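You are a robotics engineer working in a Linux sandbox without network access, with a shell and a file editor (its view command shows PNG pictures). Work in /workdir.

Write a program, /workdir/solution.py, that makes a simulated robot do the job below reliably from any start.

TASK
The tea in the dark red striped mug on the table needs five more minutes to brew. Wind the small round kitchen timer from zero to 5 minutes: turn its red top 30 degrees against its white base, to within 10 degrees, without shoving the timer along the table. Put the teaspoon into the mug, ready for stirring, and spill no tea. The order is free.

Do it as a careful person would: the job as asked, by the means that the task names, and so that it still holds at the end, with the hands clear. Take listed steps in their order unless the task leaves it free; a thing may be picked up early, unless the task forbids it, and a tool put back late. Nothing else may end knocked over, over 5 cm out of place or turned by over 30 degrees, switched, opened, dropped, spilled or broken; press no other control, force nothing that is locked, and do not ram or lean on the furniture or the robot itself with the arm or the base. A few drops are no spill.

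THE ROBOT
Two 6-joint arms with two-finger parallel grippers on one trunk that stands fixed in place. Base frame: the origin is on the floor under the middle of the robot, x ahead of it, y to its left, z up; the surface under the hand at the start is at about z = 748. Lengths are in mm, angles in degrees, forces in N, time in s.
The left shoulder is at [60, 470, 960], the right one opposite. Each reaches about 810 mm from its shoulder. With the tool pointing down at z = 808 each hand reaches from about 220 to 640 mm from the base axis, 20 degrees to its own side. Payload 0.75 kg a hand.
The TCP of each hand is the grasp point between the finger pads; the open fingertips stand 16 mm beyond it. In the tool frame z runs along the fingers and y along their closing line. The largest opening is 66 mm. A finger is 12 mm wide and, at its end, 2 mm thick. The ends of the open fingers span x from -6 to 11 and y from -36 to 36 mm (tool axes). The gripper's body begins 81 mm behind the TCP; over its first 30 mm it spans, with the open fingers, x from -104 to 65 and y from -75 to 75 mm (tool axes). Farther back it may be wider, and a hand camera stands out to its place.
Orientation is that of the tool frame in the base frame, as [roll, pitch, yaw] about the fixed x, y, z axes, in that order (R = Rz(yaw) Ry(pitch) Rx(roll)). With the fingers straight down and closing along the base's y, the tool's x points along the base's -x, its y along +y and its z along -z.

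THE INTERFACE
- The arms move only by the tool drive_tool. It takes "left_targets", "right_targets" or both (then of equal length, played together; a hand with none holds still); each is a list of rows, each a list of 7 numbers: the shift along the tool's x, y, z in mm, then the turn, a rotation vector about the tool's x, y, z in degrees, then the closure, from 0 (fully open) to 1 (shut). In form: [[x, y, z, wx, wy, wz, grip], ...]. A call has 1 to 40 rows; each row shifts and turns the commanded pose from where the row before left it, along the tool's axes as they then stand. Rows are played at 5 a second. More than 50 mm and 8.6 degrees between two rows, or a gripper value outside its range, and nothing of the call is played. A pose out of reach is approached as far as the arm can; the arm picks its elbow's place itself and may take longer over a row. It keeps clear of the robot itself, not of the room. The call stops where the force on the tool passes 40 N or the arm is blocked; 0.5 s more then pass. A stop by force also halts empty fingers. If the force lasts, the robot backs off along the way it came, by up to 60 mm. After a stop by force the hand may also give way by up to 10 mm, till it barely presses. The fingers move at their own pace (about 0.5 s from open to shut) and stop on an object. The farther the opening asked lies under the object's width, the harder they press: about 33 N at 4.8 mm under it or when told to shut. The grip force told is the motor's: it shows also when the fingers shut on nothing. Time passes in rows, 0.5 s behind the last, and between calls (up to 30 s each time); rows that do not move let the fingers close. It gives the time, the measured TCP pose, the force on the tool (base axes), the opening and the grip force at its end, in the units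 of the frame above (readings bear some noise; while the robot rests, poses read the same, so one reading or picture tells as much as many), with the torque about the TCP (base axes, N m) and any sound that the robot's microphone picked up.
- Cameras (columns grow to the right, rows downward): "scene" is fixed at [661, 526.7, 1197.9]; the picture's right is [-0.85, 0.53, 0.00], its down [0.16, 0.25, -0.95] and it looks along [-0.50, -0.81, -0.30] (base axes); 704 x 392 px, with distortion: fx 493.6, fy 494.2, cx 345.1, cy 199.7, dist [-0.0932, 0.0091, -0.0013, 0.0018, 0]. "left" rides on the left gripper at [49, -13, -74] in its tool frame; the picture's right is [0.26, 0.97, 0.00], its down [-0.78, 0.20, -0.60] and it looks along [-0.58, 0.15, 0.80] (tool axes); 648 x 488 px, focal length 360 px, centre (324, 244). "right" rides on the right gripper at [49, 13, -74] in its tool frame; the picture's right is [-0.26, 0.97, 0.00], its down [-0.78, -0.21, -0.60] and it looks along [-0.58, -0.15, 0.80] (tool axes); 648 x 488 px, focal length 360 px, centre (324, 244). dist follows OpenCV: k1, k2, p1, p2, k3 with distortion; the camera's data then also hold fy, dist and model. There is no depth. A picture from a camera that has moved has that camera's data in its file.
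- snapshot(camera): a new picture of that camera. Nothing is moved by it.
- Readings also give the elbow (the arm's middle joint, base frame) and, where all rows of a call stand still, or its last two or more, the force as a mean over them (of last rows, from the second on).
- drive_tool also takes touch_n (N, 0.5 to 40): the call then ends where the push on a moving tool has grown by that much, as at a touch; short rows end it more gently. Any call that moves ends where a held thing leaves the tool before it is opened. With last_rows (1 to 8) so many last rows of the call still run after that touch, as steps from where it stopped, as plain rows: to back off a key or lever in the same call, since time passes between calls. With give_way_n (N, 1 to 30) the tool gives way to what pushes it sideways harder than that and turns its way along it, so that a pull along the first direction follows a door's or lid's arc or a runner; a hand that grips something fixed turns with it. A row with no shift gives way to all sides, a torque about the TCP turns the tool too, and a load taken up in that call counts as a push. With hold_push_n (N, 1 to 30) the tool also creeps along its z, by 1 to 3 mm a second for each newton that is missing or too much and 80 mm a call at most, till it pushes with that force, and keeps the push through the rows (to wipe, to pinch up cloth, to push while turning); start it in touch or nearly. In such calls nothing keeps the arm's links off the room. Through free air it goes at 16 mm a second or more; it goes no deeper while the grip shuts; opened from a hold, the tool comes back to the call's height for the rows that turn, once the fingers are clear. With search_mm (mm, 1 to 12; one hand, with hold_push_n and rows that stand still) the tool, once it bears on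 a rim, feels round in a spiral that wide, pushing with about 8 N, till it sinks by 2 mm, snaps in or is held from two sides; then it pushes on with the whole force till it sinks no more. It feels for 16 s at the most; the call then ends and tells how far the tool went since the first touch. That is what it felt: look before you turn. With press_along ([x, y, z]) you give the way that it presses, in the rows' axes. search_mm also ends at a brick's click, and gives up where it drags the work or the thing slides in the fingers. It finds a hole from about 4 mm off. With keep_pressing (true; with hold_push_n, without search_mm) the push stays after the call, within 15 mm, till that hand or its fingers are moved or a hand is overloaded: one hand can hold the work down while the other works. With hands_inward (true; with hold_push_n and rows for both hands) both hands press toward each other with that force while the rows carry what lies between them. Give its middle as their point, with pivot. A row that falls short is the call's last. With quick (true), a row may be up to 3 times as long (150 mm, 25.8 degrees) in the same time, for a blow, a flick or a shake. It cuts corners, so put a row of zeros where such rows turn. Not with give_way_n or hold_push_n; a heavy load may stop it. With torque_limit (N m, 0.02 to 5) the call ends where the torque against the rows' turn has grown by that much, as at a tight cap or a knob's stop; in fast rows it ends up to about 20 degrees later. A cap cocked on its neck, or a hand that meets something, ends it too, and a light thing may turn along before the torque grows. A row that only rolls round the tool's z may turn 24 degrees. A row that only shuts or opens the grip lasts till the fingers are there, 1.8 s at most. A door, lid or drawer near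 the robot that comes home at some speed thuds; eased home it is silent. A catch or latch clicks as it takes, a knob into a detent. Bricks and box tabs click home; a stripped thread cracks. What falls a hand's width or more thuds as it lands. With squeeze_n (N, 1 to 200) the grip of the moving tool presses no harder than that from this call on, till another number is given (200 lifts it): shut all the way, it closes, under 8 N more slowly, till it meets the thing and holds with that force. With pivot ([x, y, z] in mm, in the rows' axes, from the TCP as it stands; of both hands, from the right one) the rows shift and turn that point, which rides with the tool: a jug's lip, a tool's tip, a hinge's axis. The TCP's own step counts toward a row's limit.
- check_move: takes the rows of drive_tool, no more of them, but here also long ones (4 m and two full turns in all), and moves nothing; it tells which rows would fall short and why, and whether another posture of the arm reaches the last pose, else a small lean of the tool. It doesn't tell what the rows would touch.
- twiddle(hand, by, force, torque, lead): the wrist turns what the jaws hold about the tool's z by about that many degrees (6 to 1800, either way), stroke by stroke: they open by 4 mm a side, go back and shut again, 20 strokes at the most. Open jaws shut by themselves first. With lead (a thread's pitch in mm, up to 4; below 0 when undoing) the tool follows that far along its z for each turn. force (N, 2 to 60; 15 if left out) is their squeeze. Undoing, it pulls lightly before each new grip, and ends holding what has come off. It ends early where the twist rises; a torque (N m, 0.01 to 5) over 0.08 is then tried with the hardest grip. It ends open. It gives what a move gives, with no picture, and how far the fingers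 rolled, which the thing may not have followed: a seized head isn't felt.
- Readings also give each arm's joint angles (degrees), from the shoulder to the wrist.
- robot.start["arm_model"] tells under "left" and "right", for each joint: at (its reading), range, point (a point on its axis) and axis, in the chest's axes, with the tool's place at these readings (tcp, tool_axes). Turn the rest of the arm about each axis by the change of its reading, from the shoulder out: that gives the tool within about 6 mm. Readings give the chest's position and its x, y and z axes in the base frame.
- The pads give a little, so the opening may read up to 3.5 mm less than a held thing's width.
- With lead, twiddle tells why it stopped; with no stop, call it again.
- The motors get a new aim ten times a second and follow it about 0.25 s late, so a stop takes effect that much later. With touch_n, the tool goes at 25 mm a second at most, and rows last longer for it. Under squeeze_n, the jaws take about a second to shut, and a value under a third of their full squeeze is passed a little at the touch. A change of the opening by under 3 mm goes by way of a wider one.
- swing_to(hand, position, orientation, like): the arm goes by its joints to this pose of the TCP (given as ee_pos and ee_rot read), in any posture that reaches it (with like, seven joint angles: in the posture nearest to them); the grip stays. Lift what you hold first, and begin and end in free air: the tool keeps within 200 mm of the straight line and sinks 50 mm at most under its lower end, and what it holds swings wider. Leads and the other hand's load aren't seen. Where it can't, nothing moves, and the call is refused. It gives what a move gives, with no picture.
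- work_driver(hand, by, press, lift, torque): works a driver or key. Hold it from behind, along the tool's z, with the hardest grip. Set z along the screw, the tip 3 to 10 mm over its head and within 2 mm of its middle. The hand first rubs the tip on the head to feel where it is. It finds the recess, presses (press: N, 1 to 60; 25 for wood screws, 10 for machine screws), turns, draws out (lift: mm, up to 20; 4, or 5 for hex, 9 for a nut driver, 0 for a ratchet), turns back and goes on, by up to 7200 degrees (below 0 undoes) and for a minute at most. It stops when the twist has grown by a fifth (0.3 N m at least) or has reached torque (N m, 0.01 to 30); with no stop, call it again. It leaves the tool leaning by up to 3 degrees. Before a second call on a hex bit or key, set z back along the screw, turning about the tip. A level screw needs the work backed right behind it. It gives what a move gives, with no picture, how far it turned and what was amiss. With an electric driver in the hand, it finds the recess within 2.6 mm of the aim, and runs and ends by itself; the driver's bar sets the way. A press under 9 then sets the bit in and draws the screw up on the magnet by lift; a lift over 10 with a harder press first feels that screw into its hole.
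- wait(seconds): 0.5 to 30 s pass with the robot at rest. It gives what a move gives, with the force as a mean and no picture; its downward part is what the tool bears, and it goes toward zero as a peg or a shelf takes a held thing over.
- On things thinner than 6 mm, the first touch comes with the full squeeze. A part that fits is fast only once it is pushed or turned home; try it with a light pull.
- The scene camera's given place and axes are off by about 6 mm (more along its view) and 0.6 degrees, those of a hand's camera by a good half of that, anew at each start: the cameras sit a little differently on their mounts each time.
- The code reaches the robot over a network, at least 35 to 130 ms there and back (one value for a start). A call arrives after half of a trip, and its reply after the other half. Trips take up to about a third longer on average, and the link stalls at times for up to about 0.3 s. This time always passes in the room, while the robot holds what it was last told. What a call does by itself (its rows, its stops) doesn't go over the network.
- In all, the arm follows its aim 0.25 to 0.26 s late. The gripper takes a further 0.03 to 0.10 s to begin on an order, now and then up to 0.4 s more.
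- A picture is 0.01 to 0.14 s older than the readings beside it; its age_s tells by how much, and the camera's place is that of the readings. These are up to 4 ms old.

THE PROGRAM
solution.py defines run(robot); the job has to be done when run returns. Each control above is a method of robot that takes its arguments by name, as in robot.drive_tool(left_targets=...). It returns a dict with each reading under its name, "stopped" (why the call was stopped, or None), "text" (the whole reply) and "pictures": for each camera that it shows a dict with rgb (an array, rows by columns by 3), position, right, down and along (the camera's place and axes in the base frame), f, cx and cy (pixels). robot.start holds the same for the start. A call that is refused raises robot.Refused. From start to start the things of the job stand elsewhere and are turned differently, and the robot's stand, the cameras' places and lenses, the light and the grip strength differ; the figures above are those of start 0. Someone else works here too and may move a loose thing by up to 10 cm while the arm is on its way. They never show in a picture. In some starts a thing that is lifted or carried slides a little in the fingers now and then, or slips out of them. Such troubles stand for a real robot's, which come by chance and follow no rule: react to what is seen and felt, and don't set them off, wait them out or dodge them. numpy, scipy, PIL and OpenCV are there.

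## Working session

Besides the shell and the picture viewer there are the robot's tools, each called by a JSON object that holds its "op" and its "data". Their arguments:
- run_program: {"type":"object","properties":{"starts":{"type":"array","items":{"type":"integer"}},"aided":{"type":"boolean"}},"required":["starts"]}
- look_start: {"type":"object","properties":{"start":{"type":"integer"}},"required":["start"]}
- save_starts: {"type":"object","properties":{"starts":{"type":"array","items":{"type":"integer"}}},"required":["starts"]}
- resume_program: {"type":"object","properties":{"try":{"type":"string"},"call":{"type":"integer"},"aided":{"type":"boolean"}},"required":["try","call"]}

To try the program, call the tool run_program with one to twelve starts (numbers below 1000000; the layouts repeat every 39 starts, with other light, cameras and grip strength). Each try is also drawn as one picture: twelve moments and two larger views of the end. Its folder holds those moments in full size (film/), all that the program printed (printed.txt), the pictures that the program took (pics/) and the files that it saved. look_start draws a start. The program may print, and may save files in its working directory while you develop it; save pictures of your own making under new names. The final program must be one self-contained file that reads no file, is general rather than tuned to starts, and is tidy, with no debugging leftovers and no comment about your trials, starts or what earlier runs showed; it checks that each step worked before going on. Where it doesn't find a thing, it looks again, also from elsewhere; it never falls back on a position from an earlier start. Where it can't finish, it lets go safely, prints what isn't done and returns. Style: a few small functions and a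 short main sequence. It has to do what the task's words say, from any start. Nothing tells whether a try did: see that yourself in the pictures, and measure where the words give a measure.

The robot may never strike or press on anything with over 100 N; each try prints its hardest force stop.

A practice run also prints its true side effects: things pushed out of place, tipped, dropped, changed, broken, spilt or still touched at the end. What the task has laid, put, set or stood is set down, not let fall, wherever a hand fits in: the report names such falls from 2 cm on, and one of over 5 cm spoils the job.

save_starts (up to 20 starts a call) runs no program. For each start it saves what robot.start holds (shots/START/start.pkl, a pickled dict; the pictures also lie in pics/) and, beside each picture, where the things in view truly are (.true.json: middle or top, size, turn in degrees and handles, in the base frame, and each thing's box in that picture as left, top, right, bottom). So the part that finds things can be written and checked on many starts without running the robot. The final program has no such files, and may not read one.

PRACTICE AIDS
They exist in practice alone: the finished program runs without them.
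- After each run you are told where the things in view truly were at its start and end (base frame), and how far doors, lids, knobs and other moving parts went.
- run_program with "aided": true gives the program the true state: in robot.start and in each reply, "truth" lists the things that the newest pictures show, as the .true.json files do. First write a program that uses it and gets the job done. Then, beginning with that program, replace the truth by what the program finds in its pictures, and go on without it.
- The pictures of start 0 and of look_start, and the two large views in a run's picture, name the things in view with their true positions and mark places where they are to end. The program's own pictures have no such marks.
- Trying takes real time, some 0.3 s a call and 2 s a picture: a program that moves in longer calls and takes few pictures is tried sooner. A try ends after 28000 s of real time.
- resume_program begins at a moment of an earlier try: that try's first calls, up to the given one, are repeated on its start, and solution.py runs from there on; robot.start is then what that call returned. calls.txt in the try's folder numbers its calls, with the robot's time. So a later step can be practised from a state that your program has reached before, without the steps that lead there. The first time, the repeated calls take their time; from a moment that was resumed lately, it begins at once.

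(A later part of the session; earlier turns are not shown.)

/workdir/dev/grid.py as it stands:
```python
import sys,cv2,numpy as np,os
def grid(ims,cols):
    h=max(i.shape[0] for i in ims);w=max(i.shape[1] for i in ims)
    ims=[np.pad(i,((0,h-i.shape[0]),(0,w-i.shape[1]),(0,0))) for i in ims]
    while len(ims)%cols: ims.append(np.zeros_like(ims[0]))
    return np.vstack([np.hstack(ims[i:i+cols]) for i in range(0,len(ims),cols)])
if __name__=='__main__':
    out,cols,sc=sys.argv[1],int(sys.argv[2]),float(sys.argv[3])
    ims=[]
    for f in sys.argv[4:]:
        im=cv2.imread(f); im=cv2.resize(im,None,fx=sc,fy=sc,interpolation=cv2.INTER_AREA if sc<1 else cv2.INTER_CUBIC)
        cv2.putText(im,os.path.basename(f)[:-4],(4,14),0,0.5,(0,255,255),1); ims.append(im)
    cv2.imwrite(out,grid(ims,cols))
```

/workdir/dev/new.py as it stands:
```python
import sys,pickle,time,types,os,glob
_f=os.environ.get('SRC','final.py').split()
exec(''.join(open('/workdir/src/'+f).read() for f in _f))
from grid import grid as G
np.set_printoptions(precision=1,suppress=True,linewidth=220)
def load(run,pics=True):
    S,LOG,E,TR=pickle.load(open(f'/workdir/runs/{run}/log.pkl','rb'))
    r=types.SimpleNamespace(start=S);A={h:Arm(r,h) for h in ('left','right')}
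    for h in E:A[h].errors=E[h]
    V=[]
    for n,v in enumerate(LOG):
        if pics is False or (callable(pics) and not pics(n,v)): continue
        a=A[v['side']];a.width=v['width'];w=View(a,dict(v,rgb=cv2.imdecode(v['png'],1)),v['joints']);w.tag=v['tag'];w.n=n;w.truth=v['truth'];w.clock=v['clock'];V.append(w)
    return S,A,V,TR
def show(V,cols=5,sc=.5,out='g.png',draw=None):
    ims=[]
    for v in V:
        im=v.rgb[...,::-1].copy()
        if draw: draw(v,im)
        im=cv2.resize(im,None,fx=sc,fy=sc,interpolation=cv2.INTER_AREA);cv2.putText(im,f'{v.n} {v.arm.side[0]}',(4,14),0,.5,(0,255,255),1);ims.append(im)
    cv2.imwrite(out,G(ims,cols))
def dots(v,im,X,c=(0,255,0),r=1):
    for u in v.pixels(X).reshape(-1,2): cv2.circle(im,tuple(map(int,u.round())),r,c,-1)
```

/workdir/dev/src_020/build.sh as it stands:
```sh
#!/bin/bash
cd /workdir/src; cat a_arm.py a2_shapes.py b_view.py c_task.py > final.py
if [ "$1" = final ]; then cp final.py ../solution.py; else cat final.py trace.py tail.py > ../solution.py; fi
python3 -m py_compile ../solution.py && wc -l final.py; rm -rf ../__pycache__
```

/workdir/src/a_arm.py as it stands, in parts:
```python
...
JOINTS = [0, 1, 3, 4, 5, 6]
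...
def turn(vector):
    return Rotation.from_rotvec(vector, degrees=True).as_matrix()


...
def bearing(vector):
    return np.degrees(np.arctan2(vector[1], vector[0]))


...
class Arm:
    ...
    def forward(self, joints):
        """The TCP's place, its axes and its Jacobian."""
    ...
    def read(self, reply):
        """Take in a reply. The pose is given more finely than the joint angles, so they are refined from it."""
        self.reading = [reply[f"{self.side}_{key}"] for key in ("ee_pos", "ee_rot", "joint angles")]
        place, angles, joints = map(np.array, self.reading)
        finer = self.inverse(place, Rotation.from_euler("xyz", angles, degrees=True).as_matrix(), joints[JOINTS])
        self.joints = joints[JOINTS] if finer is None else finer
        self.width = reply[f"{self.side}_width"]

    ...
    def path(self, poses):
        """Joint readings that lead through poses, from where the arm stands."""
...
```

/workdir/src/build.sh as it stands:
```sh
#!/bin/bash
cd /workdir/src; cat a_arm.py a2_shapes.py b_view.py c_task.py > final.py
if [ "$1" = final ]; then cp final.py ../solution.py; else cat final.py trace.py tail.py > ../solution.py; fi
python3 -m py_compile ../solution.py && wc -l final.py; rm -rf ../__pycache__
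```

{"op": "run_program", "data": {"starts": [20,21,22,23,24,25,26,27,28,29]}}

```text
start 20: the program ran to its end; ended at 742 s after 417 calls; force stops 6, the hardest at 40 N; side effects: none; picture: runs/021_start20/film.png
truly, at the start (base frame, mm): dial middle [501.0, 173.0, 796.0], turned to 0.0 degrees (shut 0.0, open 355.0); teaspoon middle [512.0, -65.0, 752.0], turned 107.0 degrees; red mug middle [648.0, -210.0, 796.0], turned -82.0 degrees; lid middle [415.0, 430.0, 941.0], turned -90.0 degrees; kitchen timer middle [501.0, 173.0, 765.0], turned 136.0 degrees; orange juice bottle middle [415.0, 430.0, 847.0], turned -90.0 degrees
truly, at the end (base frame, mm): dial middle [501.0, 173.0, 796.0], turned to 30.1 degrees (shut 0.0, open 355.0); teaspoon middle [516.0, -64.0, 752.0], turned 105.0 degrees; red mug middle [648.0, -210.0, 796.0], turned -82.0 degrees; lid middle [415.0, 430.0, 941.0], turned -90.0 degrees; orange juice bottle middle [415.0, 430.0, 847.0], turned -90.0 degrees
truly, parts that move: dial turns from 0 (shut) to 355 (open) degrees: 0 at the start, 0 to 32 on the way, 30.1 at the end; bread bin lid turns from 0 (shut) to 78 (open) degrees: -0 at the start, -0 to -0 on the way, -0 at the end; kitchen scale tare button slides from 0 (shut) to 2 (open) mm: -0 at the start, -0 to -0 on the way, -0 at the end
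put_spoon_in_mug: stopped in row 4 (right hand): the force on the tool passed its limit at 40 N (the readings are from after the stop); the commanded pose is now the measured one
put_spoon_in_mug: stopped in row 5 (right hand): the force on the tool passed its limit at 40 N (the readings are from after the stop); the commanded pose is now the measured one
put_spoon_in_mug: stopped in row 5 (right hand): the force on the tool passed its limit at 40 N (the readings are from after the stop); the commanded pose is now the measured one
put_spoon_in_mug: stopped in row 7 (right hand): the force on the tool passed its limit at 40 N (the readings are from after the stop); the commanded pose is now the measured one
put_spoon_in_mug: stopped in row 4 (right hand): the force on the tool passed its limit at 40 N (the readings are from after the stop); the commanded pose is now the measured one
put_spoon_in_mug: stopped in row 5 (right hand): the force on the tool passed its limit at 40 N (the readings are from after the stop); the commanded pose is now the measured one
Not done: the teaspoon is not in the mug.

start 21: the program ran to its end; ended at 242 s after 125 calls; force stops 0; side effects: none; picture: runs/021_start21/film.png
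truly, at the start (base frame, mm): dial middle [336.0, 127.0, 796.0], turned to 0.0 degrees (shut 0.0, open 355.0); teaspoon middle [452.0, -9.0, 752.0], turned 50.0 degrees; red mug middle [537.0, -159.0, 796.0], turned 89.0 degrees; kitchen timer middle [336.0, 127.0, 765.0], turned 50.0 degrees; orange juice bottle middle [347.0, 430.0, 847.0], turned -90.0 degrees; bread bin lid middle [635.0, 250.0, 864.0], turned to -0.0 degrees (shut 0.0, open 78.0); kitchen scale tare button middle [644.0, -125.0, 767.0], slid to -0.0 (shut 0.0, open 2.0)
truly, at the end (base frame, mm): dial middle [336.0, 127.0, 796.0], turned to 29.6 degrees (shut 0.0, open 355.0); teaspoon middle [556.0, -186.0, 815.0], turned 151.0 degrees; red mug middle [537.0, -159.0, 796.0], turned 89.0 degrees
truly, parts that move: dial turns from 0 (shut) to 355 (open) degrees: 0 at the start, 0 to 31.4 on the way, 29.6 at the end; bread bin lid turns from 0 (shut) to 78 (open) degrees: -0 at the start, -0 to -0 on the way, -0 at the end; kitchen scale tare button slides from 0 (shut) to 2 (open) mm: -0 at the start, -0 to -0 on the way, -0 at the end

start 22: the program ran to its end; ended at 254 s after 136 calls; force stops 0; side effects: none; picture: runs/021_start22/film.png
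truly, at the start (base frame, mm): dial middle [514.0, 161.0, 796.0], turned to 0.0 degrees (shut 0.0, open 355.0); teaspoon middle [331.0, 10.0, 752.0], turned 160.0 degrees; red mug middle [559.0, -107.0, 796.0], turned 43.0 degrees; lid middle [326.0, 480.0, 941.0], turned -90.0 degrees; kitchen timer middle [514.0, 161.0, 765.0], turned 87.0 degrees; orange juice bottle middle [326.0, 480.0, 847.0], turned -90.0 degrees; bread bin lid middle [735.0, 300.0, 864.0], turned to -0.0 degrees (shut 0.0, open 78.0)
truly, at the end (base frame, mm): dial middle [514.0, 162.0, 796.0], turned to 29.9 degrees (shut 0.0, open 355.0); teaspoon middle [549.0, -104.0, 812.0], turned -98.0 degrees; red mug middle [559.0, -107.0, 796.0], turned 43.0 degrees; lid middle [326.0, 480.0, 941.0], turned -90.0 degrees; orange juice bottle middle [326.0, 480.0, 847.0], turned -90.0 degrees
truly, parts that move: dial turns from 0 (shut) to 355 (open) degrees: 0 at the start, 0 to 31.9 on the way, 29.9 at the end; bread bin lid turns from 0 (shut) to 78 (open) degrees: -0 at the start, -0 to -0 on the way, -0 at the end; kitchen scale tare button slides from 0 (shut) to 2 (open) mm: -0 at the start, -0 to -0 on the way, -0 at the end

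start 23: the program ran to its end; ended at 238 s after 125 calls; force stops 0; side effects: none; picture: runs/021_start23/film.png
truly, at the start (base frame, mm): dial middle [434.0, -121.0, 796.0], turned to 0.0 degrees (shut 0.0, open 355.0); teaspoon middle [275.0, -246.0, 752.0], turned -75.0 degrees; red mug middle [392.0, -339.0, 796.0], turned -22.0 degrees; lid middle [300.0, 307.0, 941.0], turned -90.0 degrees; orange juice bottle middle [300.0, 307.0, 847.0], turned -90.0 degrees; bread bin lid middle [635.0, 200.0, 864.0], turned to -0.0 degrees (shut 0.0, open 78.0)
truly, at the end (base frame, mm): dial middle [436.0, -121.0, 796.0], turned to 29.9 degrees (shut 0.0, open 355.0); teaspoon middle [388.0, -319.0, 813.0], turned -118.0 degrees; red mug middle [392.0, -339.0, 796.0], turned -22.0 degrees; lid middle [300.0, 307.0, 941.0], turned -90.0 degrees; orange juice bottle middle [300.0, 307.0, 847.0], turned -90.0 degrees
truly, parts that move: dial turns from 0 (shut) to 355 (open) degrees: 0 at the start, 0 to 32 on the way, 29.9 at the end; bread bin lid turns from 0 (shut) to 78 (open) degrees: -0 at the start, -0 to -0 on the way, -0 at the end; kitchen scale tare button slides from 0 (shut) to 2 (open) mm: -0 at the start, -0 to -0 on the way, -0 at the end

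start 24: the program ran to its end; ended at 295 s after 153 calls; force stops 0; side effects: none; picture: runs/021_start24/film.png
truly, at the start (base frame, mm): dial middle [538.0, 198.0, 796.0], turned to 0.0 degrees (shut 0.0, open 355.0); teaspoon middle [359.0, -19.0, 752.0], turned 97.0 degrees; red mug middle [500.0, -139.0, 796.0], turned -51.0 degrees; kitchen timer middle [538.0, 198.0, 765.0], turned -56.0 degrees; lid middle [330.0, 580.0, 941.0], turned -90.0 degrees
truly, at the end (base frame, mm): dial middle [537.0, 196.0, 796.0], turned to 30.8 degrees (shut 0.0, open 355.0); teaspoon middle [497.0, -112.0, 812.0], turned -111.0 degrees; red mug middle [500.0, -139.0, 796.0], turned -51.0 degrees; lid middle [330.0, 580.0, 941.0], turned -90.0 degrees; orange juice bottle middle [330.0, 580.0, 847.0], turned -90.0 degrees
truly, parts that move: dial turns from 0 (shut) to 355 (open) degrees: 0 at the start, 0 to 32.9 on the way, 30.8 at the end; kitchen scale tare button slides from 0 (shut) to 2 (open) mm: -0 at the start, -0 to -0 on the way, -0 at the end; bread bin lid turns from 0 (shut) to 78 (open) degrees: -0 at the start, -0 to -0 on the way, -0 at the end
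put_spoon_in_mug: the teaspoon is no longer under the hand

start 25: the program ran to its end; ended at 302 s after 166 calls; force stops 0; side effects: none; picture: runs/021_start25/film.png
truly, at the start (base frame, mm): dial middle [499.0, 256.0, 796.0], turned to 0.0 degrees (shut 0.0, open 355.0); teaspoon middle [356.0, -196.0, 752.0], turned -91.0 degrees; red mug middle [582.0, -5.0, 796.0], turned 80.0 degrees; lid middle [304.0, 480.0, 941.0], turned -90.0 degrees; kitchen timer middle [499.0, 256.0, 765.0], turned -23.0 degrees; orange juice bottle middle [304.0, 480.0, 847.0], turned -90.0 degrees
truly, at the end (base frame, mm): dial middle [499.0, 256.0, 796.0], turned to 29.7 degrees (shut 0.0, open 355.0); teaspoon middle [595.0, -20.0, 812.0], turned -168.0 degrees; red mug middle [582.0, -5.0, 796.0], turned 80.0 degrees; lid middle [304.0, 480.0, 941.0], turned -90.0 degrees; orange juice bottle middle [304.0, 480.0, 847.0], turned -90.0 degrees; kitchen timer middle [499.0, 256.0, 765.0], turned -23.0 degrees
truly, parts that move: dial turns from 0 (shut) to 355 (open) degrees: 0 at the start, 0 to 31.7 on the way, 29.7 at the end; bread bin lid turns from 0 (shut) to 78 (open) degrees: -0 at the start, -0 to -0 on the way, -0 at the end; kitchen scale tare button slides from 0 (shut) to 2 (open) mm: -0 at the start, -0 to -0 on the way, -0 at the end
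put_spoon_in_mug: stopped in row 10 (right hand): the held thing left the tool; the commanded pose is now the measured one

start 26: the program ran to its end; ended at 293 s after 153 calls; force stops 0; side effects: none; picture: runs/021_start26/film.png
truly, at the start (base frame, mm): dial middle [361.0, 120.0, 796.0], turned to 0.0 degrees (shut 0.0, open 355.0); teaspoon middle [347.0, -56.0, 752.0], turned 108.0 degrees; red mug middle [483.0, -6.0, 796.0], turned 100.0 degrees; kitchen timer middle [361.0, 120.0, 765.0], turned 78.0 degrees; lid middle [318.0, 480.0, 941.0], turned -90.0 degrees; orange juice bottle middle [318.0, 480.0, 847.0], turned -90.0 degrees; bread bin lid middle [735.0, 300.0, 864.0], turned to -0.0 degrees (shut 0.0, open 78.0)
truly, at the end (base frame, mm): dial middle [361.0, 120.0, 796.0], turned to 28.7 degrees (shut 0.0, open 355.0); teaspoon middle [502.0, -22.0, 813.0], turned 178.0 degrees; red mug middle [483.0, -6.0, 796.0], turned 100.0 degrees; lid middle [318.0, 480.0, 941.0], turned -90.0 degrees; orange juice bottle middle [318.0, 480.0, 847.0], turned -90.0 degrees
truly, parts that move: dial turns from 0 (shut) to 355 (open) degrees: 0 at the start, 0 to 30.7 on the way, 28.7 at the end; bread bin lid turns from 0 (shut) to 78 (open) degrees: -0 at the start, -0 to -0 on the way, -0 at the end; kitchen scale tare button slides from 0 (shut) to 2 (open) mm: -0 at the start, -0 to -0 on the way, -0 at the end

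start 27: the program ran to its end; ended at 264 s after 138 calls; force stops 1, the hardest at 40 N; side effects: none; picture: runs/021_start27/film.png
truly, at the start (base frame, mm): dial middle [558.0, 199.0, 796.0], turned to 0.0 degrees (shut 0.0, open 355.0); teaspoon middle [470.0, -176.0, 752.0], turned -103.0 degrees; red mug middle [552.0, -86.0, 796.0], turned -91.0 degrees; lid middle [362.0, 430.0, 941.0], turned -90.0 degrees; orange juice bottle middle [362.0, 430.0, 847.0], turned -90.0 degrees; kitchen timer middle [558.0, 199.0, 765.0], turned -93.0 degrees
truly, at the end (base frame, mm): dial middle [558.0, 199.0, 796.0], turned to 29.7 degrees (shut 0.0, open 355.0); teaspoon middle [569.0, -71.0, 813.0], turned 179.0 degrees; red mug middle [552.0, -86.0, 796.0], turned -91.0 degrees; lid middle [362.0, 430.0, 941.0], turned -90.0 degrees; orange juice bottle middle [362.0, 430.0, 847.0], turned -90.0 degrees
truly, parts that move: dial turns from 0 (shut) to 355 (open) degrees: 0 at the start, 0 to 31.7 on the way, 29.7 at the end; bread bin lid turns from 0 (shut) to 78 (open) degrees: -0 at the start, -0 to -0 on the way, -0 at the end; kitchen scale tare button slides from 0 (shut) to 2 (open) mm: -0 at the start, -0 to -0 on the way, -0 at the end
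put_spoon_in_mug: stopped in row 4 (right hand): the force on the tool passed its limit at 40 N (the readings are from after the stop); the commanded pose is now the measured one

start 28: the program ran to its end; ended at 289 s after 151 calls; force stops 0; side effects: none; picture: runs/021_start28/film.png
truly, at the start (base frame, mm): dial middle [338.0, 166.0, 796.0], turned to 0.0 degrees (shut 0.0, open 355.0); teaspoon middle [405.0, -98.0, 752.0], turned -20.0 degrees; red mug middle [556.0, -25.0, 796.0], turned -53.0 degrees; kitchen timer middle [338.0, 166.0, 765.0], turned 120.0 degrees; lid middle [317.0, 480.0, 941.0], turned -90.0 degrees; orange juice bottle middle [317.0, 480.0, 847.0], turned -90.0 degrees
truly, at the end (base frame, mm): dial middle [338.0, 166.0, 796.0], turned to 29.7 degrees (shut 0.0, open 355.0); teaspoon middle [552.0, 3.0, 813.0], turned -110.0 degrees; red mug middle [556.0, -25.0, 796.0], turned -53.0 degrees; lid middle [317.0, 480.0, 941.0], turned -90.0 degrees; orange juice bottle middle [317.0, 480.0, 847.0], turned -90.0 degrees; kitchen timer middle [338.0, 166.0, 765.0], turned 120.0 degrees
truly, parts that move: dial turns from 0 (shut) to 355 (open) degrees: 0 at the start, 0 to 31.7 on the way, 29.7 at the end; bread bin lid turns from 0 (shut) to 78 (open) degrees: -0 at the start, -0 to -0 on the way, -0 at the end; kitchen scale tare button slides from 0 (shut) to 2 (open) mm: -0 at the start, -0 to -0 on the way, -0 at the end
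put_spoon_in_mug: the teaspoon is no longer under the hand

start 29: the program ran to its end; ended at 409 s after 219 calls; force stops 0; side effects: none; picture: runs/021_start29/film.png
truly, at the start (base frame, mm): dial middle [341.0, 174.0, 796.0], turned to 0.0 degrees (shut 0.0, open 355.0); teaspoon middle [354.0, -111.0, 752.0], turned 84.0 degrees; red mug middle [495.0, -343.0, 796.0], turned 105.0 degrees; lid middle [300.0, 340.0, 941.0], turned -90.0 degrees; kitchen timer middle [341.0, 174.0, 765.0], turned 80.0 degrees; orange juice bottle middle [300.0, 340.0, 847.0], turned -90.0 degrees; bread bin lid middle [635.0, 250.0, 864.0], turned to -0.0 degrees (shut 0.0, open 78.0)
truly, at the end (base frame, mm): dial middle [341.0, 174.0, 796.0], turned to 29.7 degrees (shut 0.0, open 355.0); teaspoon middle [514.0, -368.0, 814.0], turned 148.0 degrees; red mug middle [495.0, -343.0, 796.0], turned 105.0 degrees; lid middle [300.0, 340.0, 941.0], turned -90.0 degrees; orange juice bottle middle [300.0, 340.0, 847.0], turned -90.0 degrees; kitchen timer middle [341.0, 174.0, 765.0], turned 79.0 degrees
truly, parts that move: dial turns from 0 (shut) to 355 (open) degrees: 0 at the start, 0 to 31.7 on the way, 29.7 at the end; bread bin lid turns from 0 (shut) to 78 (open) degrees: -0 at the start, -0 to -0 on the way, -0 at the end; kitchen scale tare button slides from 0 (shut) to 2 (open) mm: -0 at the start, -0 to -0 on the way, -0 at the end
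put_spoon_in_mug: stopped in row 8 (right hand): the held thing left the tool; the commanded pose is now the measured one
put_spoon_in_mug: stopped in row 14 (right hand): the held thing left the tool; the commanded pose is now the measured one
```

```bash
cd /workdir/runs/021_start20; ls; wc calls.txt; sed -n 40,100p calls.txt | cut -c1-260; grep -n -i "stop" calls.txt | cut -c1-300; echo; grep -n -i -B4 -A1 "stop" ../021_start27/calls.txt | cut -c1-260; cat /workdir/dev/tq.py; cat /workdir/src/trace.py /workdir/src/tail.py
```

```text
calls.txt
film
film.png
pics
printed.txt
solution.py
 417 1668 9060 calls.txt
40 80.9 s drive_tool
41 96.3 s drive_tool
42 96.4 s snapshot
43 102.6 s drive_tool
44 102.7 s snapshot
45 108.7 s drive_tool
46 110.5 s drive_tool
47 110.6 s snapshot
48 114.0 s drive_tool
49 114.1 s snapshot
50 120.0 s drive_tool
51 121.1 s drive_tool
52 122.9 s drive_tool
53 122.9 s snapshot
54 124.6 s drive_tool
55 124.7 s snapshot
56 126.1 s drive_tool
57 126.2 s snapshot
58 127.4 s drive_tool
59 127.5 s snapshot
60 129.3 s drive_tool
61 131.1 s drive_tool
62 131.8 s swing_to
63 132.8 s drive_tool
64 132.9 s snapshot
65 133.7 s drive_tool
66 135.5 s drive_tool
67 136.3 s swing_to
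68 137.3 s drive_tool
69 138.2 s drive_tool
70 139.8 s drive_tool
71 142.4 s drive_tool
72 144.2 s drive_tool
73 145.3 s wait
74 146.1 s swing_to
75 148.0 s drive_tool
76 149.2 s wait
77 150.0 s swing_to
78 152.4 s drive_tool
79 154.9 s drive_tool
80 159.1 s drive_tool
81 160.8 s drive_tool
82 162.6 s drive_tool
83 163.4 s swing_to
84 164.4 s drive_tool
85 166.2 s drive_tool
86 168.6 s drive_tool
87 171.0 s drive_tool
88 176.0 s drive_tool
89 180.8 s drive_tool
90 180.9 s snapshot
91 187.0 s drive_tool
92 187.1 s snapshot
93 193.1 s drive_tool
94 194.9 s drive_tool
95 195.0 s snapshot
96 199.3 s drive_tool
97 199.4 s snapshot
98 202.4 s drive_tool
99 202.5 s snapshot
100 205.5 s drive_tool

from new import *
np.set_printoptions(precision=2,formatter={'float':lambda x:f'{x:6.1f}'})
S,A,V,TR=load(sys.argv[1],False);a=A[sys.argv[2]];lo,hi=int(sys.argv[3]),int(sys.argv[4]);q0=a.joints
for n,k,tag,r in TR:
    if k=='snapshot':continue
    a.read(r);p,R=a.pose();F=np.array(r[a.side+'_wrist_force'])
    t={t['name']:t for t in r.get('truth',[])}.get('teaspoon')
    if lo<=n<=hi: print(n,k[:5],r['clock'],p+R@PINCH,'dq',(a.joints-q0).clip(-9,9)[[1,2,4]],'F',turn([0,0,-bearing(p-a.shoulder)])@F,a.width,t and (t['centre'],t['yaw'],t['tilt']))
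    q0=a.joints
TRACE=['pick_out','find','mug_pose','plan_pinch','follow_spoon','pick_up_spoon','pinch_spoon','shift_spoon','plan_lean','side_view','sight_mug','stand_spoon','streak','lay_back','outline_timer','read_scale','turn_top','grip_top','plan_grip','keep_trying','tour','withdraw']

# ---- development harness ----
import pickle as _pk, time as _tm, traceback as _tb, functools as _ft
np.set_printoptions(precision=1,suppress=True,linewidth=220)
_V=[];_ARMS={};_CUR={};_STACK=[];_TR=[]
def say(*a):
    with open('log.txt','a') as f: print(*a,file=f)
def _short(x):
    if isinstance(x,np.ndarray): return str(x) if x.size<=6 else 'A'
    if isinstance(x,(float,np.floating)): return f'{x:.2f}'
    if isinstance(x,(list,tuple)): return '('+','.join(map(_short,x))+')' if len(x)<5 else f'[{len(x)}]'
    if isinstance(x,Arm): return x.side[0]
    if isinstance(x,View): return f'v{x.n}'
    if isinstance(x,dict): return x.get('name','{}')
    if hasattr(x,'name'): return x.name
    return str(x)[:30]
class _Proxy:
    def __init__(s,r): s._r=r; s.n=0
    def __getattr__(s,k):
        f=getattr(s._r,k)
        if k in('start','Refused'): return f
        def g(**kw):
            r=f(**kw); s.n+=1
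            _CUR.update({k:v for k,v in r.items() if k not in('pictures','text')}); _CUR['n']=s.n
            _TR.append((s.n,k,'>'.join(_STACK),{k:v for k,v in r.items() if k not in('pictures','text')}))
            x={q:r[q] for q in r if q not in s._r.start and 'allow' not in q and 'mean' not in q and 'stop' not in q}
            if r.get('stopped') or (x and k!='snapshot'): say('   !!',s.n,k,r.get('stopped'),x)
            return r
        return g
def truth(): return {t['name']:t for t in _CUR.get('truth') or []}
_look=Arm.look
def _look2(s):
    v=_look(s); v.n=len(_V); v.tag='>'.join(_STACK); _ARMS[s.side]=s
    _V.append(dict(side=s.side,joints=v.joints,width=v.width,png=cv2.imencode('.png',v.rgb)[1],f=v.focal,cx=v.centre[0]+.5,cy=v.centre[1]+.5,tag=v.tag,truth=truth(),call=_CUR['n'],clock=_CUR.get('clock'))); return v
Arm.look=_look2
def _trace(name):
    f=globals()[name]
    def g(*a,**k):
        _STACK.append(name)
        try: r=f(*a,**k)
        except Exception as e:
            say(' '*len(_STACK)+name,'RAISED',repr(e)); raise
        finally: _STACK.pop()
        say(' '*(len(_STACK)+1)+name,*map(_short,a),'->',_short(r),f"#{_CUR.get('n')} v{len(_V)-1} t{_CUR.get('clock')}"); return r
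    globals()[name]=g
for _n in TRACE:
    if _n in globals(): _trace(_n)
_run=run
def run(robot):
    try: _run(_Proxy(robot))
    except Exception: say(_tb.format_exc()); print(_tb.format_exc()[-400:])
    finally: _pk.dump((robot.start,_V,{h:a.errors for h,a in _ARMS.items()},_TR),open('log.pkl','wb'))
_fit=fit
def fit(v,shape,*a):
    r=_fit(v,shape,*a)
    if _STACK[-1:]==['follow_spoon']: say('      score %.2f'%r[0])
    if shape is MUG_RIM and a[1][3]==0: say('      stay %.2f'%r[0],r[1],'d=%.1f'%apart(r[1],a[0]))
    return r
_spot=spot
def spot(v,t):
    r=_spot(v,t)
    if _STACK[-1:]!=['pick_out']: say('      spot',v.n,t.name,'%.2f'%r[0],r[1])
    return r
```

View /workdir/runs/021_start20/film.png

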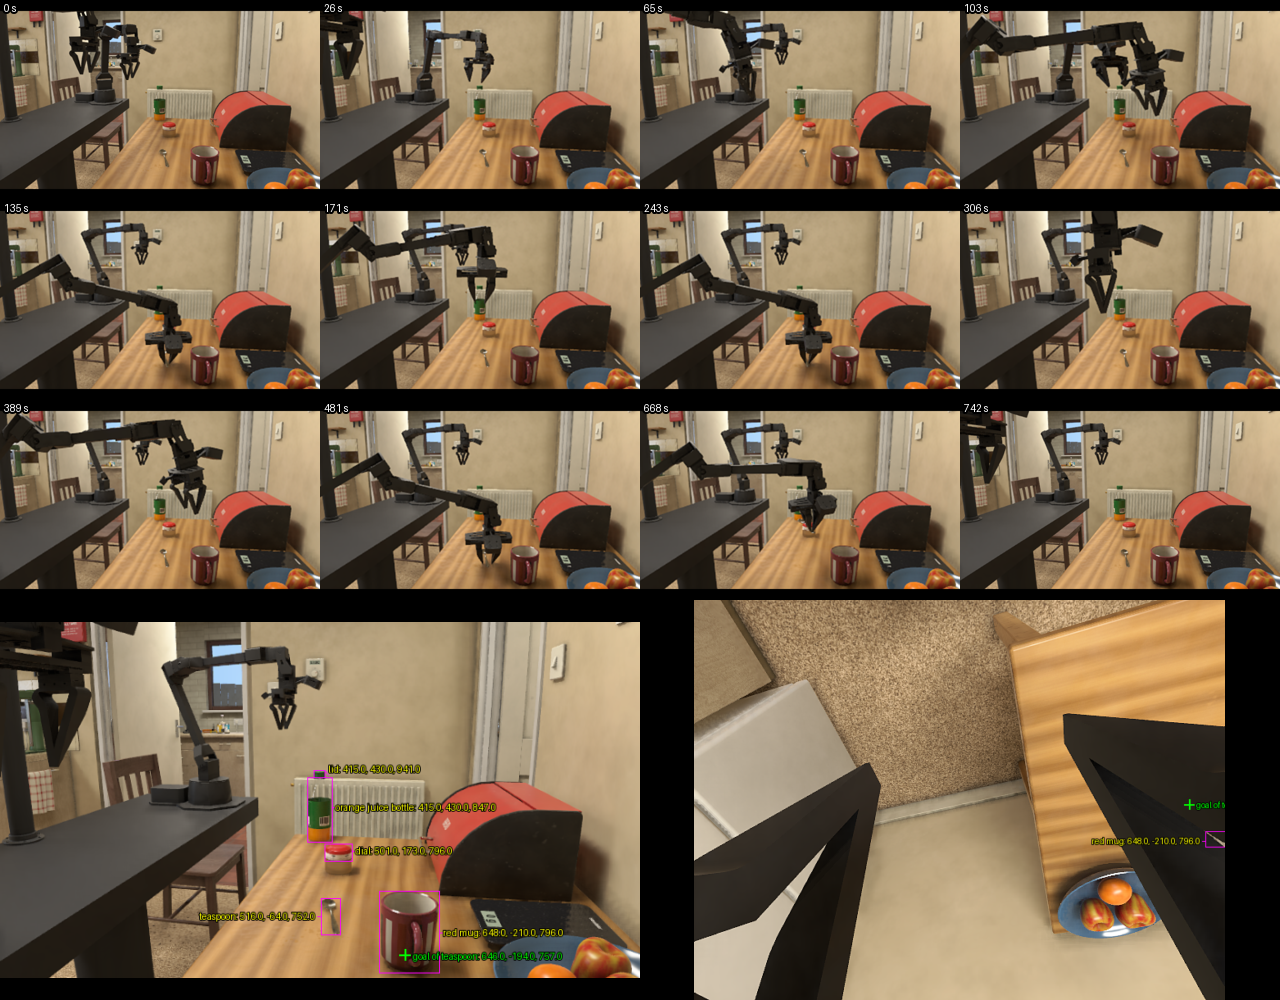

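```bash
cd /workdir/src; cp final.py ../dev/final_021.py; ./build.sh; cat >> ../solution.py <<'EOF'

def keep_trying(step, arms, *arguments):
    if step.__name__=='wind_timer': return True
    for attempt in range(1):
        try:
            step(*arms, *arguments)
            return True
        except (Trouble, arms[0].robot.Refused) as trouble:
            print(f"{step.__name__}: {trouble}")
    return False
EOF
cat ../dev/new.py; sed -n 60,80p ../runs/021_start27/calls.txt
```

```text
842 final.py
import sys,pickle,time,types,os,glob
_f=os.environ.get('SRC','final.py').split()
exec(''.join(open('/workdir/src/'+f).read() for f in _f))
from grid import grid as G
np.set_printoptions(precision=1,suppress=True,linewidth=220)
def load(run,pics=True):
    S,LOG,E,TR=pickle.load(open(f'/workdir/runs/{run}/log.pkl','rb'))
    r=types.SimpleNamespace(start=S);A={h:Arm(r,h) for h in ('left','right')}
    for h in E:A[h].errors=E[h]
    V=[]
    for n,v in enumerate(LOG):
        if pics is False or (callable(pics) and not pics(n,v)): continue
        a=A[v['side']];a.width=v['width'];w=View(a,dict(v,rgb=cv2.imdecode(v['png'],1)),v['joints']);w.tag=v['tag'];w.n=n;w.truth=v['truth'];w.clock=v['clock'];V.append(w)
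    return S,A,V,TR
def show(V,cols=5,sc=.5,out='g.png',draw=None):
    ims=[]
    for v in V:
        im=v.rgb[...,::-1].copy()
        if draw: draw(v,im)
        im=cv2.resize(im,None,fx=sc,fy=sc,interpolation=cv2.INTER_AREA);cv2.putText(im,f'{v.n} {v.arm.side[0]}',(4,14),0,.5,(0,255,255),1);ims.append(im)
    cv2.imwrite(out,G(ims,cols))
def dots(v,im,X,c=(0,255,0),r=1):
    for u in v.pixels(X).reshape(-1,2): cv2.circle(im,tuple(map(int,u.round())),r,c,-1)
60 136.4 s snapshot
61 139.2 s drive_tool
62 139.3 s snapshot
63 142.8 s drive_tool
64 143.8 s drive_tool
65 145.7 s drive_tool
66 145.8 s snapshot
67 147.7 s drive_tool
68 147.8 s snapshot
69 149.2 s drive_tool
70 149.3 s snapshot
71 150.5 s drive_tool
72 150.6 s snapshot
73 152.5 s drive_tool
74 154.3 s drive_tool
75 155.1 s swing_to
76 156.1 s drive_tool
77 156.2 s snapshot
78 157.2 s drive_tool
79 159.1 s drive_tool
80 159.9 s swing_to
```

{"op": "run_program", "data": {"starts": [20], "aided": true}}

```text
start 20: the program ran to its end; ended at 184 s after 94 calls; force stops 1, the hardest at 40 N; side effects: none; picture: runs/022_start20/film.png
truly, at the start (base frame, mm): dial middle [501.0, 173.0, 796.0], turned to 0.0 degrees (shut 0.0, open 355.0); teaspoon middle [512.0, -65.0, 752.0], turned 107.0 degrees; red mug middle [648.0, -210.0, 796.0], turned -82.0 degrees; lid middle [415.0, 430.0, 941.0], turned -90.0 degrees; kitchen timer middle [501.0, 173.0, 765.0], turned 136.0 degrees; orange juice bottle middle [415.0, 430.0, 847.0], turned -90.0 degrees
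truly, at the end (base frame, mm): dial middle [501.0, 173.0, 796.0], turned to 0.0 degrees (shut 0.0, open 355.0); teaspoon middle [515.0, -65.0, 752.0], turned 106.0 degrees; red mug middle [648.0, -210.0, 796.0], turned -82.0 degrees; lid middle [415.0, 430.0, 941.0], turned -90.0 degrees; orange juice bottle middle [415.0, 430.0, 847.0], turned -90.0 degrees
truly, parts that move: dial turns from 0 (shut) to 355 (open) degrees: 0 at the start, 0 to 0 on the way, 0 at the end; bread bin lid turns from 0 (shut) to 78 (open) degrees: -0 at the start, -0 to -0 on the way, -0 at the end; kitchen scale tare button slides from 0 (shut) to 2 (open) mm: -0 at the start, -0 to -0 on the way, -0 at the end
put_spoon_in_mug: stopped in row 6 (right hand): the force on the tool passed its limit at 40 N (the readings are from after the stop); the commanded pose is now the measured one
Not done: the teaspoon is not in the mug.
```

```bash
cd /workdir/dev; cut -c1-200 ../runs/022_start20/log.txt | tail -32; cat > tq2.py <<'EOF'
from new import *
np.set_printoptions(precision=2,formatter={'float':lambda x:f'{x:6.1f}'})
S,A,V,TR=load(sys.argv[1],False);a=A[sys.argv[2]];lo,hi=int(sys.argv[3]),int(sys.argv[4]);q0=a.joints
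for n,k,tag,r in TR:
    if k=='snapshot':continue
    a.read(r);p,R,J=a.forward(a.joints);F=np.array(r[a.side+'_wrist_force']);T=np.array(r[a.side+'_torque'])
    tau=np.degrees(J[:3]).T@F/1000+J[3:].T@T
    if lo<=n<=hi: print(n,k[:5],p,'q',a.joints,'F',turn([0,0,-bearing(p-a.shoulder)])@F,'tau',np.array2string(tau,formatter={'float':lambda x:f'{x:5.2f}'}),'STOP' if r.get('stopped') else '')
    q0=a.joints
EOF
python3 tq2.py 022_start20 right 40 80
```

```text
 pick_out [16] [7] -> [497.5 173.  750.    0.4] #40 v15 t81.1
  pick_out (v16) [7] -> [ 649.2 -190.   750.     3.1] #42 v16 t96.4
 find r [7] {} -> (v16,[ 649.2 -190.   750.     3.1]) #42 v16 t96.4
  side_view l [ 649.2 -190.   750.     3.1] -> v17 #44 v17 t102.7
      spot 17 mug 0.53 [ 640.6 -193.2  750.     3.3]
   pick_out (v18) [7] -> [ 649.3 -189.8  750.    -1.1] #47 v18 t110.6
  find r [7] {} -> (v18,[ 649.3 -189.8  750.    -1.1]) #47 v18 t110.6
 sight_mug l r {} -> (v18,<function sight_mug.<locals>.m) #47 v18 t110.6
      spot 18 mug 0.48 [ 649.3 -189.8  750.    -1.1]
 mug_pose v18 -> [ 649.3 -189.8  750.   276. ] #47 v18 t110.6
   pick_out (v19) [7] -> [501.1 -19.  750.  106.7] #49 v19 t114.1
  find r [7] {} -> (v19,[501.1 -19.  750.  106.7]) #49 v19 t114.1
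  plan_pinch r [501.1 -19.  750.  106.7] A -> (-88.00,0,-8,0) #49 v19 t114.1
      score 0.88
   follow_spoon r [501.1 -19.  750.  106.7] -> [499.1 -19.6 750.  107.4] #53 v20 t122.9
      score 0.84
   follow_spoon r [499.1 -19.6 750.  107.4] -> [499.4 -19.5 750.  107.2] #55 v21 t124.8
      score 0.75
   follow_spoon r [499.4 -19.5 750.  107.2] -> [499.5 -19.5 750.  107.3] #57 v22 t126.3
      score 0.71
   follow_spoon r [499.5 -19.5 750.  107.3] -> [500.6 -19.2 750.  106.4] #59 v23 t127.6
      score 0.65
   follow_spoon r [500.6 -19.2 750.  106.4] -> [502.1 -18.8 750.4 105.3] #64 v24 t133.1
  pinch_spoon r [501.1 -19.  750.  106.7] (-88.00,0,-8,0) -> [502.1 -18.8 750.4 105.3] #70 v24 t140.3
 pick_up_spoon r {} A -> [115.    0.   26.5] #71 v24 t142.9
      spot 18 mug 0.49 [ 648.9 -190.   750.4    2.1]
 mug_pose v18 -> [ 648.9 -190.   750.4  276. ] #71 v24 t142.9
 plan_lean r [ 648.9 -190.   750.4  276. ] [115.    0.   26.5] A -> (60,27.00) #71 v24 t142.9
   !! 72 drive_tool stopped in row 6 (right hand): the force on the tool passed its limit at 40 N (the readings are from after the stop); the commanded pose is now the measured one {}
  lay_back r -> None #84 v24 t165.1
 withdraw l r -> None #88 v24 t176.8
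 withdraw l r -> None #94 v24 t184.1
40 drive [ 296.8 -472.5 1082.0] q [   0.3  -22.9  108.7   -1.1   94.4    3.3] F [  11.7    1.3    8.4] tau [ 0.32 -0.17 -4.20  0.26 -1.94 -0.02] 
41 drive [ 603.8 -218.8  979.2] q [  25.0   44.8   37.1   -0.6   84.1    2.8] F [ -32.0   -1.1   -7.5] tau [-0.62  3.72  7.29 -0.09  6.40  0.00] 
43 drive [ 604.2 -218.1  979.7] q [  25.1   45.0   36.8   -0.7   84.2    2.9] F [ -20.5   -0.5   -4.4] tau [-0.27  2.13  4.51 -0.02  4.09 -0.03] 
45 drive [ 604.4 -217.7  979.5] q [  25.1   45.1   36.5   -0.7   84.3    2.8] F [ -14.6   -0.5   -2.3] tau [-0.28  0.98  2.86 -0.07  2.82 -0.02] 
46 drive [ 600.3 -220.0  969.1] q [  25.1   44.8   38.9   -0.9   83.8    2.6] F [  36.0    0.4    6.4] tau [ 0.21 -3.16 -7.69  0.13 -6.97  0.06] 
48 drive [ 461.3 -109.6  971.0] q [  42.4   37.7   50.5   -1.1   89.3    3.2] F [  32.9   -0.3    5.3] tau [-0.14 -2.20 -7.59 -0.11 -6.32 -0.02] 
50 drive [ 527.5 -115.1  895.2] q [  34.9   56.8   29.7    6.9   92.6  111.6] F [ -34.4    2.5   -5.0] tau [ 1.48  4.82  7.35  0.05  6.55 -0.05] 
51 drive [ 527.6 -115.1  895.2] q [  34.9   56.8   29.7    6.9   92.6  111.8] F [ -16.7    2.4   -1.0] tau [ 1.44  1.67  3.31  0.32  3.35 -0.06] 
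52 drive [ 529.3 -111.4  854.1] q [  35.2   56.4   38.2    6.6   83.1  110.7] F [  10.3   -0.2    6.9] tau [-0.09 -4.71 -3.95  0.15 -1.65  0.03] 
54 drive [ 527.4 -113.2  813.9] q [  35.1   58.3   42.2    6.9   77.9  109.1] F [   3.4    0.5    4.6] tau [ 0.41 -2.75 -1.80  0.13 -0.24 -0.05] 
56 drive [ 527.3 -113.5  792.4] q [  35.1   59.5   44.0    7.0   74.6  109.0] F [   9.8   -0.7    5.9] tau [-0.35 -4.64 -3.92  0.01 -1.52  0.00] 
58 drive [ 524.7 -113.7  774.3] q [  35.2   61.4   43.9    7.0   73.8  108.9] F [ -10.2   -0.3    5.5] tau [-0.19 -0.87  1.67  0.06  2.47  0.09] 
60 drive [ 525.9 -113.1  762.9] q [  35.2   62.4   44.0    7.0   72.2  108.6] F [   3.6   -1.2   10.5] tau [-0.72 -6.43 -3.67  0.12 -0.34  0.09] 
61 drive [ 526.0 -113.1  762.9] q [  35.2   62.4   44.1    7.0   72.1  108.6] F [  -9.9   -0.9    8.2] tau [-0.62 -3.23  0.02 -0.16  1.54  0.06] 
62 swing [ 525.9 -113.2  762.9] q [  35.2   62.4   44.0    7.0   72.2  108.5] F [  -3.8    0.5    9.4] tau [ 0.25 -5.31 -2.23  0.11  0.16 -0.03] 
63 drive [ 525.7 -113.2  762.9] q [  35.2   62.4   44.0    7.1   72.3  108.6] F [  20.5   -0.9    7.1] tau [-0.55 -7.94 -7.62  0.17 -3.86  0.03] 
65 drive [ 526.3 -113.2  762.8] q [  35.1   62.2   44.4    7.1   71.7  108.5] F [  28.9   -1.4    4.4] tau [-0.83 -7.81 -9.03  0.15 -5.32  0.03] 
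66 drive [ 526.4 -113.2  762.8] q [  35.1   62.3   44.4    7.1   71.8  108.5] F [   3.7   -0.8   11.3] tau [-0.47 -7.04 -4.04  0.08 -0.48  0.04] 
67 swing [ 526.3 -113.2  762.8] q [  35.1   62.2   44.4    7.1   71.7  108.5] F [  -3.0   -0.8    9.2] tau [-0.54 -5.15 -2.19 -0.07  0.19  0.01] 
68 drive [ 526.8 -113.3  762.8] q [  35.1   62.3   44.4    7.1   71.7  108.5] F [  27.8   -0.6    7.2] tau [-0.31 -9.15 -9.46  0.37 -5.02  0.00] 
69 drive [ 526.6 -113.2  762.9] q [  35.1   62.3   44.3    7.2   71.8  108.4] F [ -14.7    1.5    4.6] tau [ 0.82 -0.15  2.48  0.03  2.56 -0.01] 
70 drive [ 526.4 -113.1  771.4] q [  35.1   61.8   43.5    7.1   73.3  108.7] F [  37.6   -2.0   -6.9] tau [-1.10 -2.59 -7.97  0.05 -7.02 -0.01] 
71 drive [ 526.0 -113.7  884.8] q [  35.2   57.0   31.2    6.6   91.2  111.4] F [ -15.3    1.2   -9.0] tau [ 0.73  5.97  5.15 -0.17  2.62 -0.05] 
72 drive [ 547.2 -112.0  889.4] q [  32.3   55.8   33.4   12.3   84.7   85.0] F [   8.8   -1.0    0.6] tau [-0.66 -1.40 -2.28  0.03 -2.18 -0.03] STOP
73 wait [ 546.0 -112.0  889.4] q [  32.4   56.0   33.1   12.3   85.1   85.3] F [ -15.7   -0.2   -3.2] tau [-0.19  2.57  3.52 -0.30  2.70 -0.04] 
74 swing [ 546.0 -111.9  889.5] q [  32.4   56.0   33.1   12.3   85.2   85.3] F [ -14.2    1.3   -3.1] tau [ 0.74  2.44  3.26  0.02  2.47 -0.05] 
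75 drive [ 546.0 -111.8  889.6] q [  32.4   56.0   33.0   12.2   85.2   85.3] F [ -12.2    0.6   -1.5] tau [ 0.34  1.38  2.41 -0.02  2.08 -0.06] 
76 wait [ 546.0 -111.7  889.6] q [  32.4   56.0   32.9   12.2   85.2   85.4] F [ -12.8   -0.3   -2.0] tau [-0.22  1.74  2.68 -0.26  2.20 -0.02] 
77 swing [ 544.4 -113.1  883.9] q [  32.4   56.5   33.1   12.1   85.5   85.3] F [  -0.0   -0.7    4.5] tau [-0.34 -2.28 -1.01  0.03  0.35 -0.00] 
78 drive [ 524.1 -130.2  991.9] q [  32.0   49.7   25.3   12.3  100.0   88.5] F [  -1.0   -0.2   -9.0] tau [-0.14  4.66  2.40 -0.52 -0.10 -0.06] 
79 drive [ 525.9 -113.7  895.8] q [  35.2   56.5   30.1    6.6   92.4  111.0] F [ -20.6    0.8   -0.9] tau [ 0.53  2.25  4.38  0.05  4.52 -0.04] 
80 drive [ 528.3 -113.6  776.9] q [  35.1   60.9   44.4    6.8   72.7  108.8] F [   9.8    0.0    3.5] tau [ 0.11 -3.39 -3.30  0.17 -1.51 -0.03] 
```

```bash
cd /workdir/dev; cat > tf.py <<'EOF'
from new import *
import matplotlib; matplotlib.use('Agg')
EOF
python3 -c "import matplotlib" ; cat > tf.py <<'EOF'
from new import *
rows=[]
runs=sorted(os.path.basename(os.path.dirname(p)) for p in glob.glob('/workdir/runs/0[12]*/log.pkl') if os.path.basename(os.path.dirname(p))[:3]>='013')
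for ri,run in enumerate(runs):
    try:S,A,V,TR=load(run,False)
    except Exception as e: continue
    for h,a in A.items():
        q0=a.joints;out=[]
        for n,k,tag,r in TR:
            if k=='snapshot':continue
            q=np.array(r[h+'_joint angles'])[JOINTS];p,R,J=a.forward(q);F=np.array(r[h+'_wrist_force'])
            tau=np.degrees(J[:3]).T@F/1000
            # wrist centre
            wc=p-R[:,2]*np.linalg.norm(a.tcp-a.points[4])
            M=np.cross(p-wc,F)/1000; t=tau-J[3:].T@M
            Fr=turn([0,0,-bearing(wc-a.shoulder)])@F
            rows.append([ri,h=='right',n,*q[1:3],*(q-q0)[1:3],*t[:3],*Fr,p[2],bool(r.get('stopped'))]);q0=q
D=np.array(rows,float);np.save('tf.npy',D)
np.set_printoptions(precision=2)
for ri,run in enumerate(runs):
    s=''
    for h in (0,1):
        d=D[(D[:,0]==ri)&(D[:,1]==h)&(D[:,13]>768)]
        if len(d): s+=f' | t2 {d[:,8].min():5.1f} {d[:,8].max():4.1f} t3 {d[:,9].min():5.1f} {d[:,9].max():4.1f} F {np.linalg.norm(d[:,10:13],axis=1).max():4.0f} q3min {d[:,4].min():3.0f}'
    print(run.ljust(13),s)
EOF
python3 tf.py
```

```text
013_start43    | t2  -3.6  4.8 t3  -2.9  3.0 F   29 q3min  48 | t2  -5.5  4.9 t3  -3.2  2.8 F   30 q3min  27
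013_start44    | t2  -3.6  3.9 t3  -2.1  2.4 F   29 q3min  25 | t2  -2.8  4.5 t3  -2.0  2.6 F   31 q3min  31
013_start45    | t2  -3.2  4.8 t3  -2.6  3.1 F   33 q3min  44 | t2  -3.0  4.7 t3  -2.4  2.9 F   35 q3min  14
013_start46    | t2  -3.0  4.0 t3  -2.2  2.7 F   24 q3min  62 | t2  -3.3  5.0 t3  -2.1  3.0 F   33 q3min  35
013_start47    | t2  -3.1  3.3 t3  -2.1  2.1 F   28 q3min  27 | t2  -3.7  4.9 t3  -2.2  2.5 F   32 q3min  32
013_start48    | t2  -2.8  3.2 t3  -2.1  2.7 F   32 q3min  42 | t2  -2.5  4.1 t3  -2.5  3.0 F   31 q3min  39
013_start49    | t2  -3.4  3.7 t3  -4.5  3.1 F   25 q3min  61 | t2  -2.9  5.2 t3  -2.3  2.5 F   30 q3min  26
013_start57    | t2  -3.5  4.5 t3  -2.6  3.2 F   26 q3min  20 | t2  -3.0  5.4 t3  -1.8  2.4 F   35 q3min  23
014_start43    | t2  -1.9  3.1 t3  -1.4  0.2 F   15 q3min  69 | t2  -2.5  4.1 t3  -1.8  2.4 F   35 q3min  17
014_start45    | t2  -2.7  2.3 t3  -2.6 -0.0 F   16 q3min  44 | t2  -2.5  3.3 t3  -2.0  2.7 F   36 q3min  22
014_start84    | t2  -1.7  2.1 t3  -2.3  0.4 F   15 q3min  53 | t2  -2.4  3.4 t3  -1.8  2.4 F   35 q3min  22
016_start39    | t2  -3.1  4.9 t3  -2.3  2.7 F   24 q3min  34 | t2  -3.1  4.8 t3  -1.9  2.5 F   31 q3min  32
016_start41    | t2  -2.1  3.0 t3  -2.4  2.6 F   30 q3min  24 | t2  -3.0  5.1 t3  -2.9  3.3 F   37 q3min  28
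016_start42    | t2  -3.5  4.9 t3  -2.2  2.7 F   30 q3min  38 | t2  -2.5  4.1 t3  -2.3  2.8 F   33 q3min  38
016_start50    | t2  -2.7  3.2 t3  -2.3  2.3 F   22 q3min  34 | t2  -3.9  4.2 t3  -2.5  3.1 F   33 q3min  38
016_start51    | t2  -4.1  4.2 t3  -4.3  2.6 F   28 q3min  46 | t2  -3.1  5.0 t3  -2.2  2.9 F   31 q3min  41
016_start52    | t2  -2.6  3.0 t3  -2.3  2.6 F   23 q3min  62 | t2  -3.9  5.0 t3  -3.0  3.0 F   37 q3min  38
016_start53    | t2  -3.4  4.2 t3  -2.0  2.5 F   26 q3min  46 | t2  -2.6  4.6 t3  -1.8  2.4 F   31 q3min  46
016_start54    | t2  -2.9  4.3 t3  -1.9  2.4 F   22 q3min  58 | t2  -3.5  5.2 t3  -2.1  2.5 F   32 q3min  42
016_start55    | t2  -4.1  4.5 t3  -2.2  2.7 F   34 q3min  30 | t2  -2.8  4.3 t3  -2.4  2.9 F   29 q3min  48
016_start56    | t2  -3.0  4.0 t3  -2.2  2.8 F   24 q3min  62 | t2  -2.9  4.7 t3  -3.4  3.1 F   37 q3min  31
016_start58    | t2  -3.2  4.6 t3  -2.0  2.5 F   29 q3min  28 | t2  -2.9  5.0 t3  -2.1  2.5 F   31 q3min  31
019_start78    | t2  -3.9  5.0 t3  -3.4  2.7 F   25 q3min  22 | t2  -3.3  5.2 t3  -2.6  2.7 F   32 q3min  35
019_start79    | t2  -3.8  4.9 t3  -2.3  2.9 F   30 q3min  35 | t2  -4.1  4.4 t3  -2.1  2.7 F   32 q3min  33
019_start82    | t2  -2.7  4.7 t3  -2.2  2.9 F   31 q3min  42 | t2  -2.9  4.3 t3  -2.2  2.5 F   26 q3min  44
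019_start83    | t2  -4.0  4.3 t3  -2.5  2.6 F   27 q3min  46 | t2  -2.7  4.2 t3  -1.9  2.4 F   25 q3min  47
019_start85    | t2  -3.8  3.8 t3  -2.9  2.8 F   23 q3min  61 | t2  -3.0  5.3 t3  -2.2  2.7 F   33 q3min  31
019_start86    | t2  -3.1  3.7 t3  -1.9  2.0 F   30 q3min  30 | t2  -4.6  4.7 t3  -3.9  2.6 F   32 q3min  26
019_start87    | t2  -3.0  3.0 t3  -2.1  2.8 F   29 q3min  48 | t2  -2.9  3.7 t3  -2.4  2.9 F   32 q3min  43
019_start88    | t2  -4.4  4.1 t3  -2.3  2.8 F   24 q3min  61 | t2  -2.9  4.8 t3  -2.0  2.7 F   29 q3min  46
019_start95    | t2  -3.0  4.4 t3  -2.2  2.9 F   23 q3min  62 | t2  -2.8  4.9 t3  -2.4  3.1 F   33 q3min  45
019_start96    | t2  -4.2  4.2 t3  -5.2  2.9 F   32 q3min  44 | t2  -6.6  5.6 t3  -2.2  2.7 F   34 q3min  33
020_start117   | t2  -4.5  4.5 t3  -3.7  2.5 F   26 q3min  39 | t2  -3.2  5.0 t3  -2.1  2.7 F   29 q3min  35
020_start118   | t2  -3.7  4.8 t3  -2.4  2.7 F   27 q3min  24 | t2  -3.2  4.4 t3  -2.3  2.8 F   32 q3min  32
020_start121   | t2  -3.4  4.0 t3  -2.3  2.9 F   31 q3min  41 | t2  -2.8  4.6 t3  -2.0  2.5 F   30 q3min  44
020_start122   | t2  -2.8  4.2 t3  -2.0  2.5 F   21 q3min  45 | t2  -2.8  4.6 t3  -1.9  2.6 F   24 q3min  46
020_start126   | t2  -3.0  3.1 t3  -1.9  2.9 F   28 q3min  48 | t2  -3.9  4.3 t3  -3.2  3.0 F   31 q3min  44
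020_start135   | t2  -3.1  4.8 t3  -2.6  3.0 F   30 q3min  46 | t2  -3.6  5.5 t3  -2.0  2.3 F   38 q3min  24
020_start92    | t2  -3.1  4.1 t3  -2.1  2.4 F   26 q3min  37 | t2  -2.7  4.6 t3  -1.9  2.3 F   24 q3min  48
020_start94    | t2  -2.8  4.9 t3  -2.1  2.8 F   36 q3min  30 | t2  -2.9  4.5 t3  -2.5  2.7 F   28 q3min  49
022_start20    | t2  -2.9  3.5 t3  -1.9  2.1 F   21 q3min  61 | t2  -3.3  4.9 t3  -2.4  2.7 F   38 q3min  26Traceback (most recent call last):
  File "<string>", line 1, in <module>
    import matplotlib
ModuleNotFoundError: No module named 'matplotlib'
```

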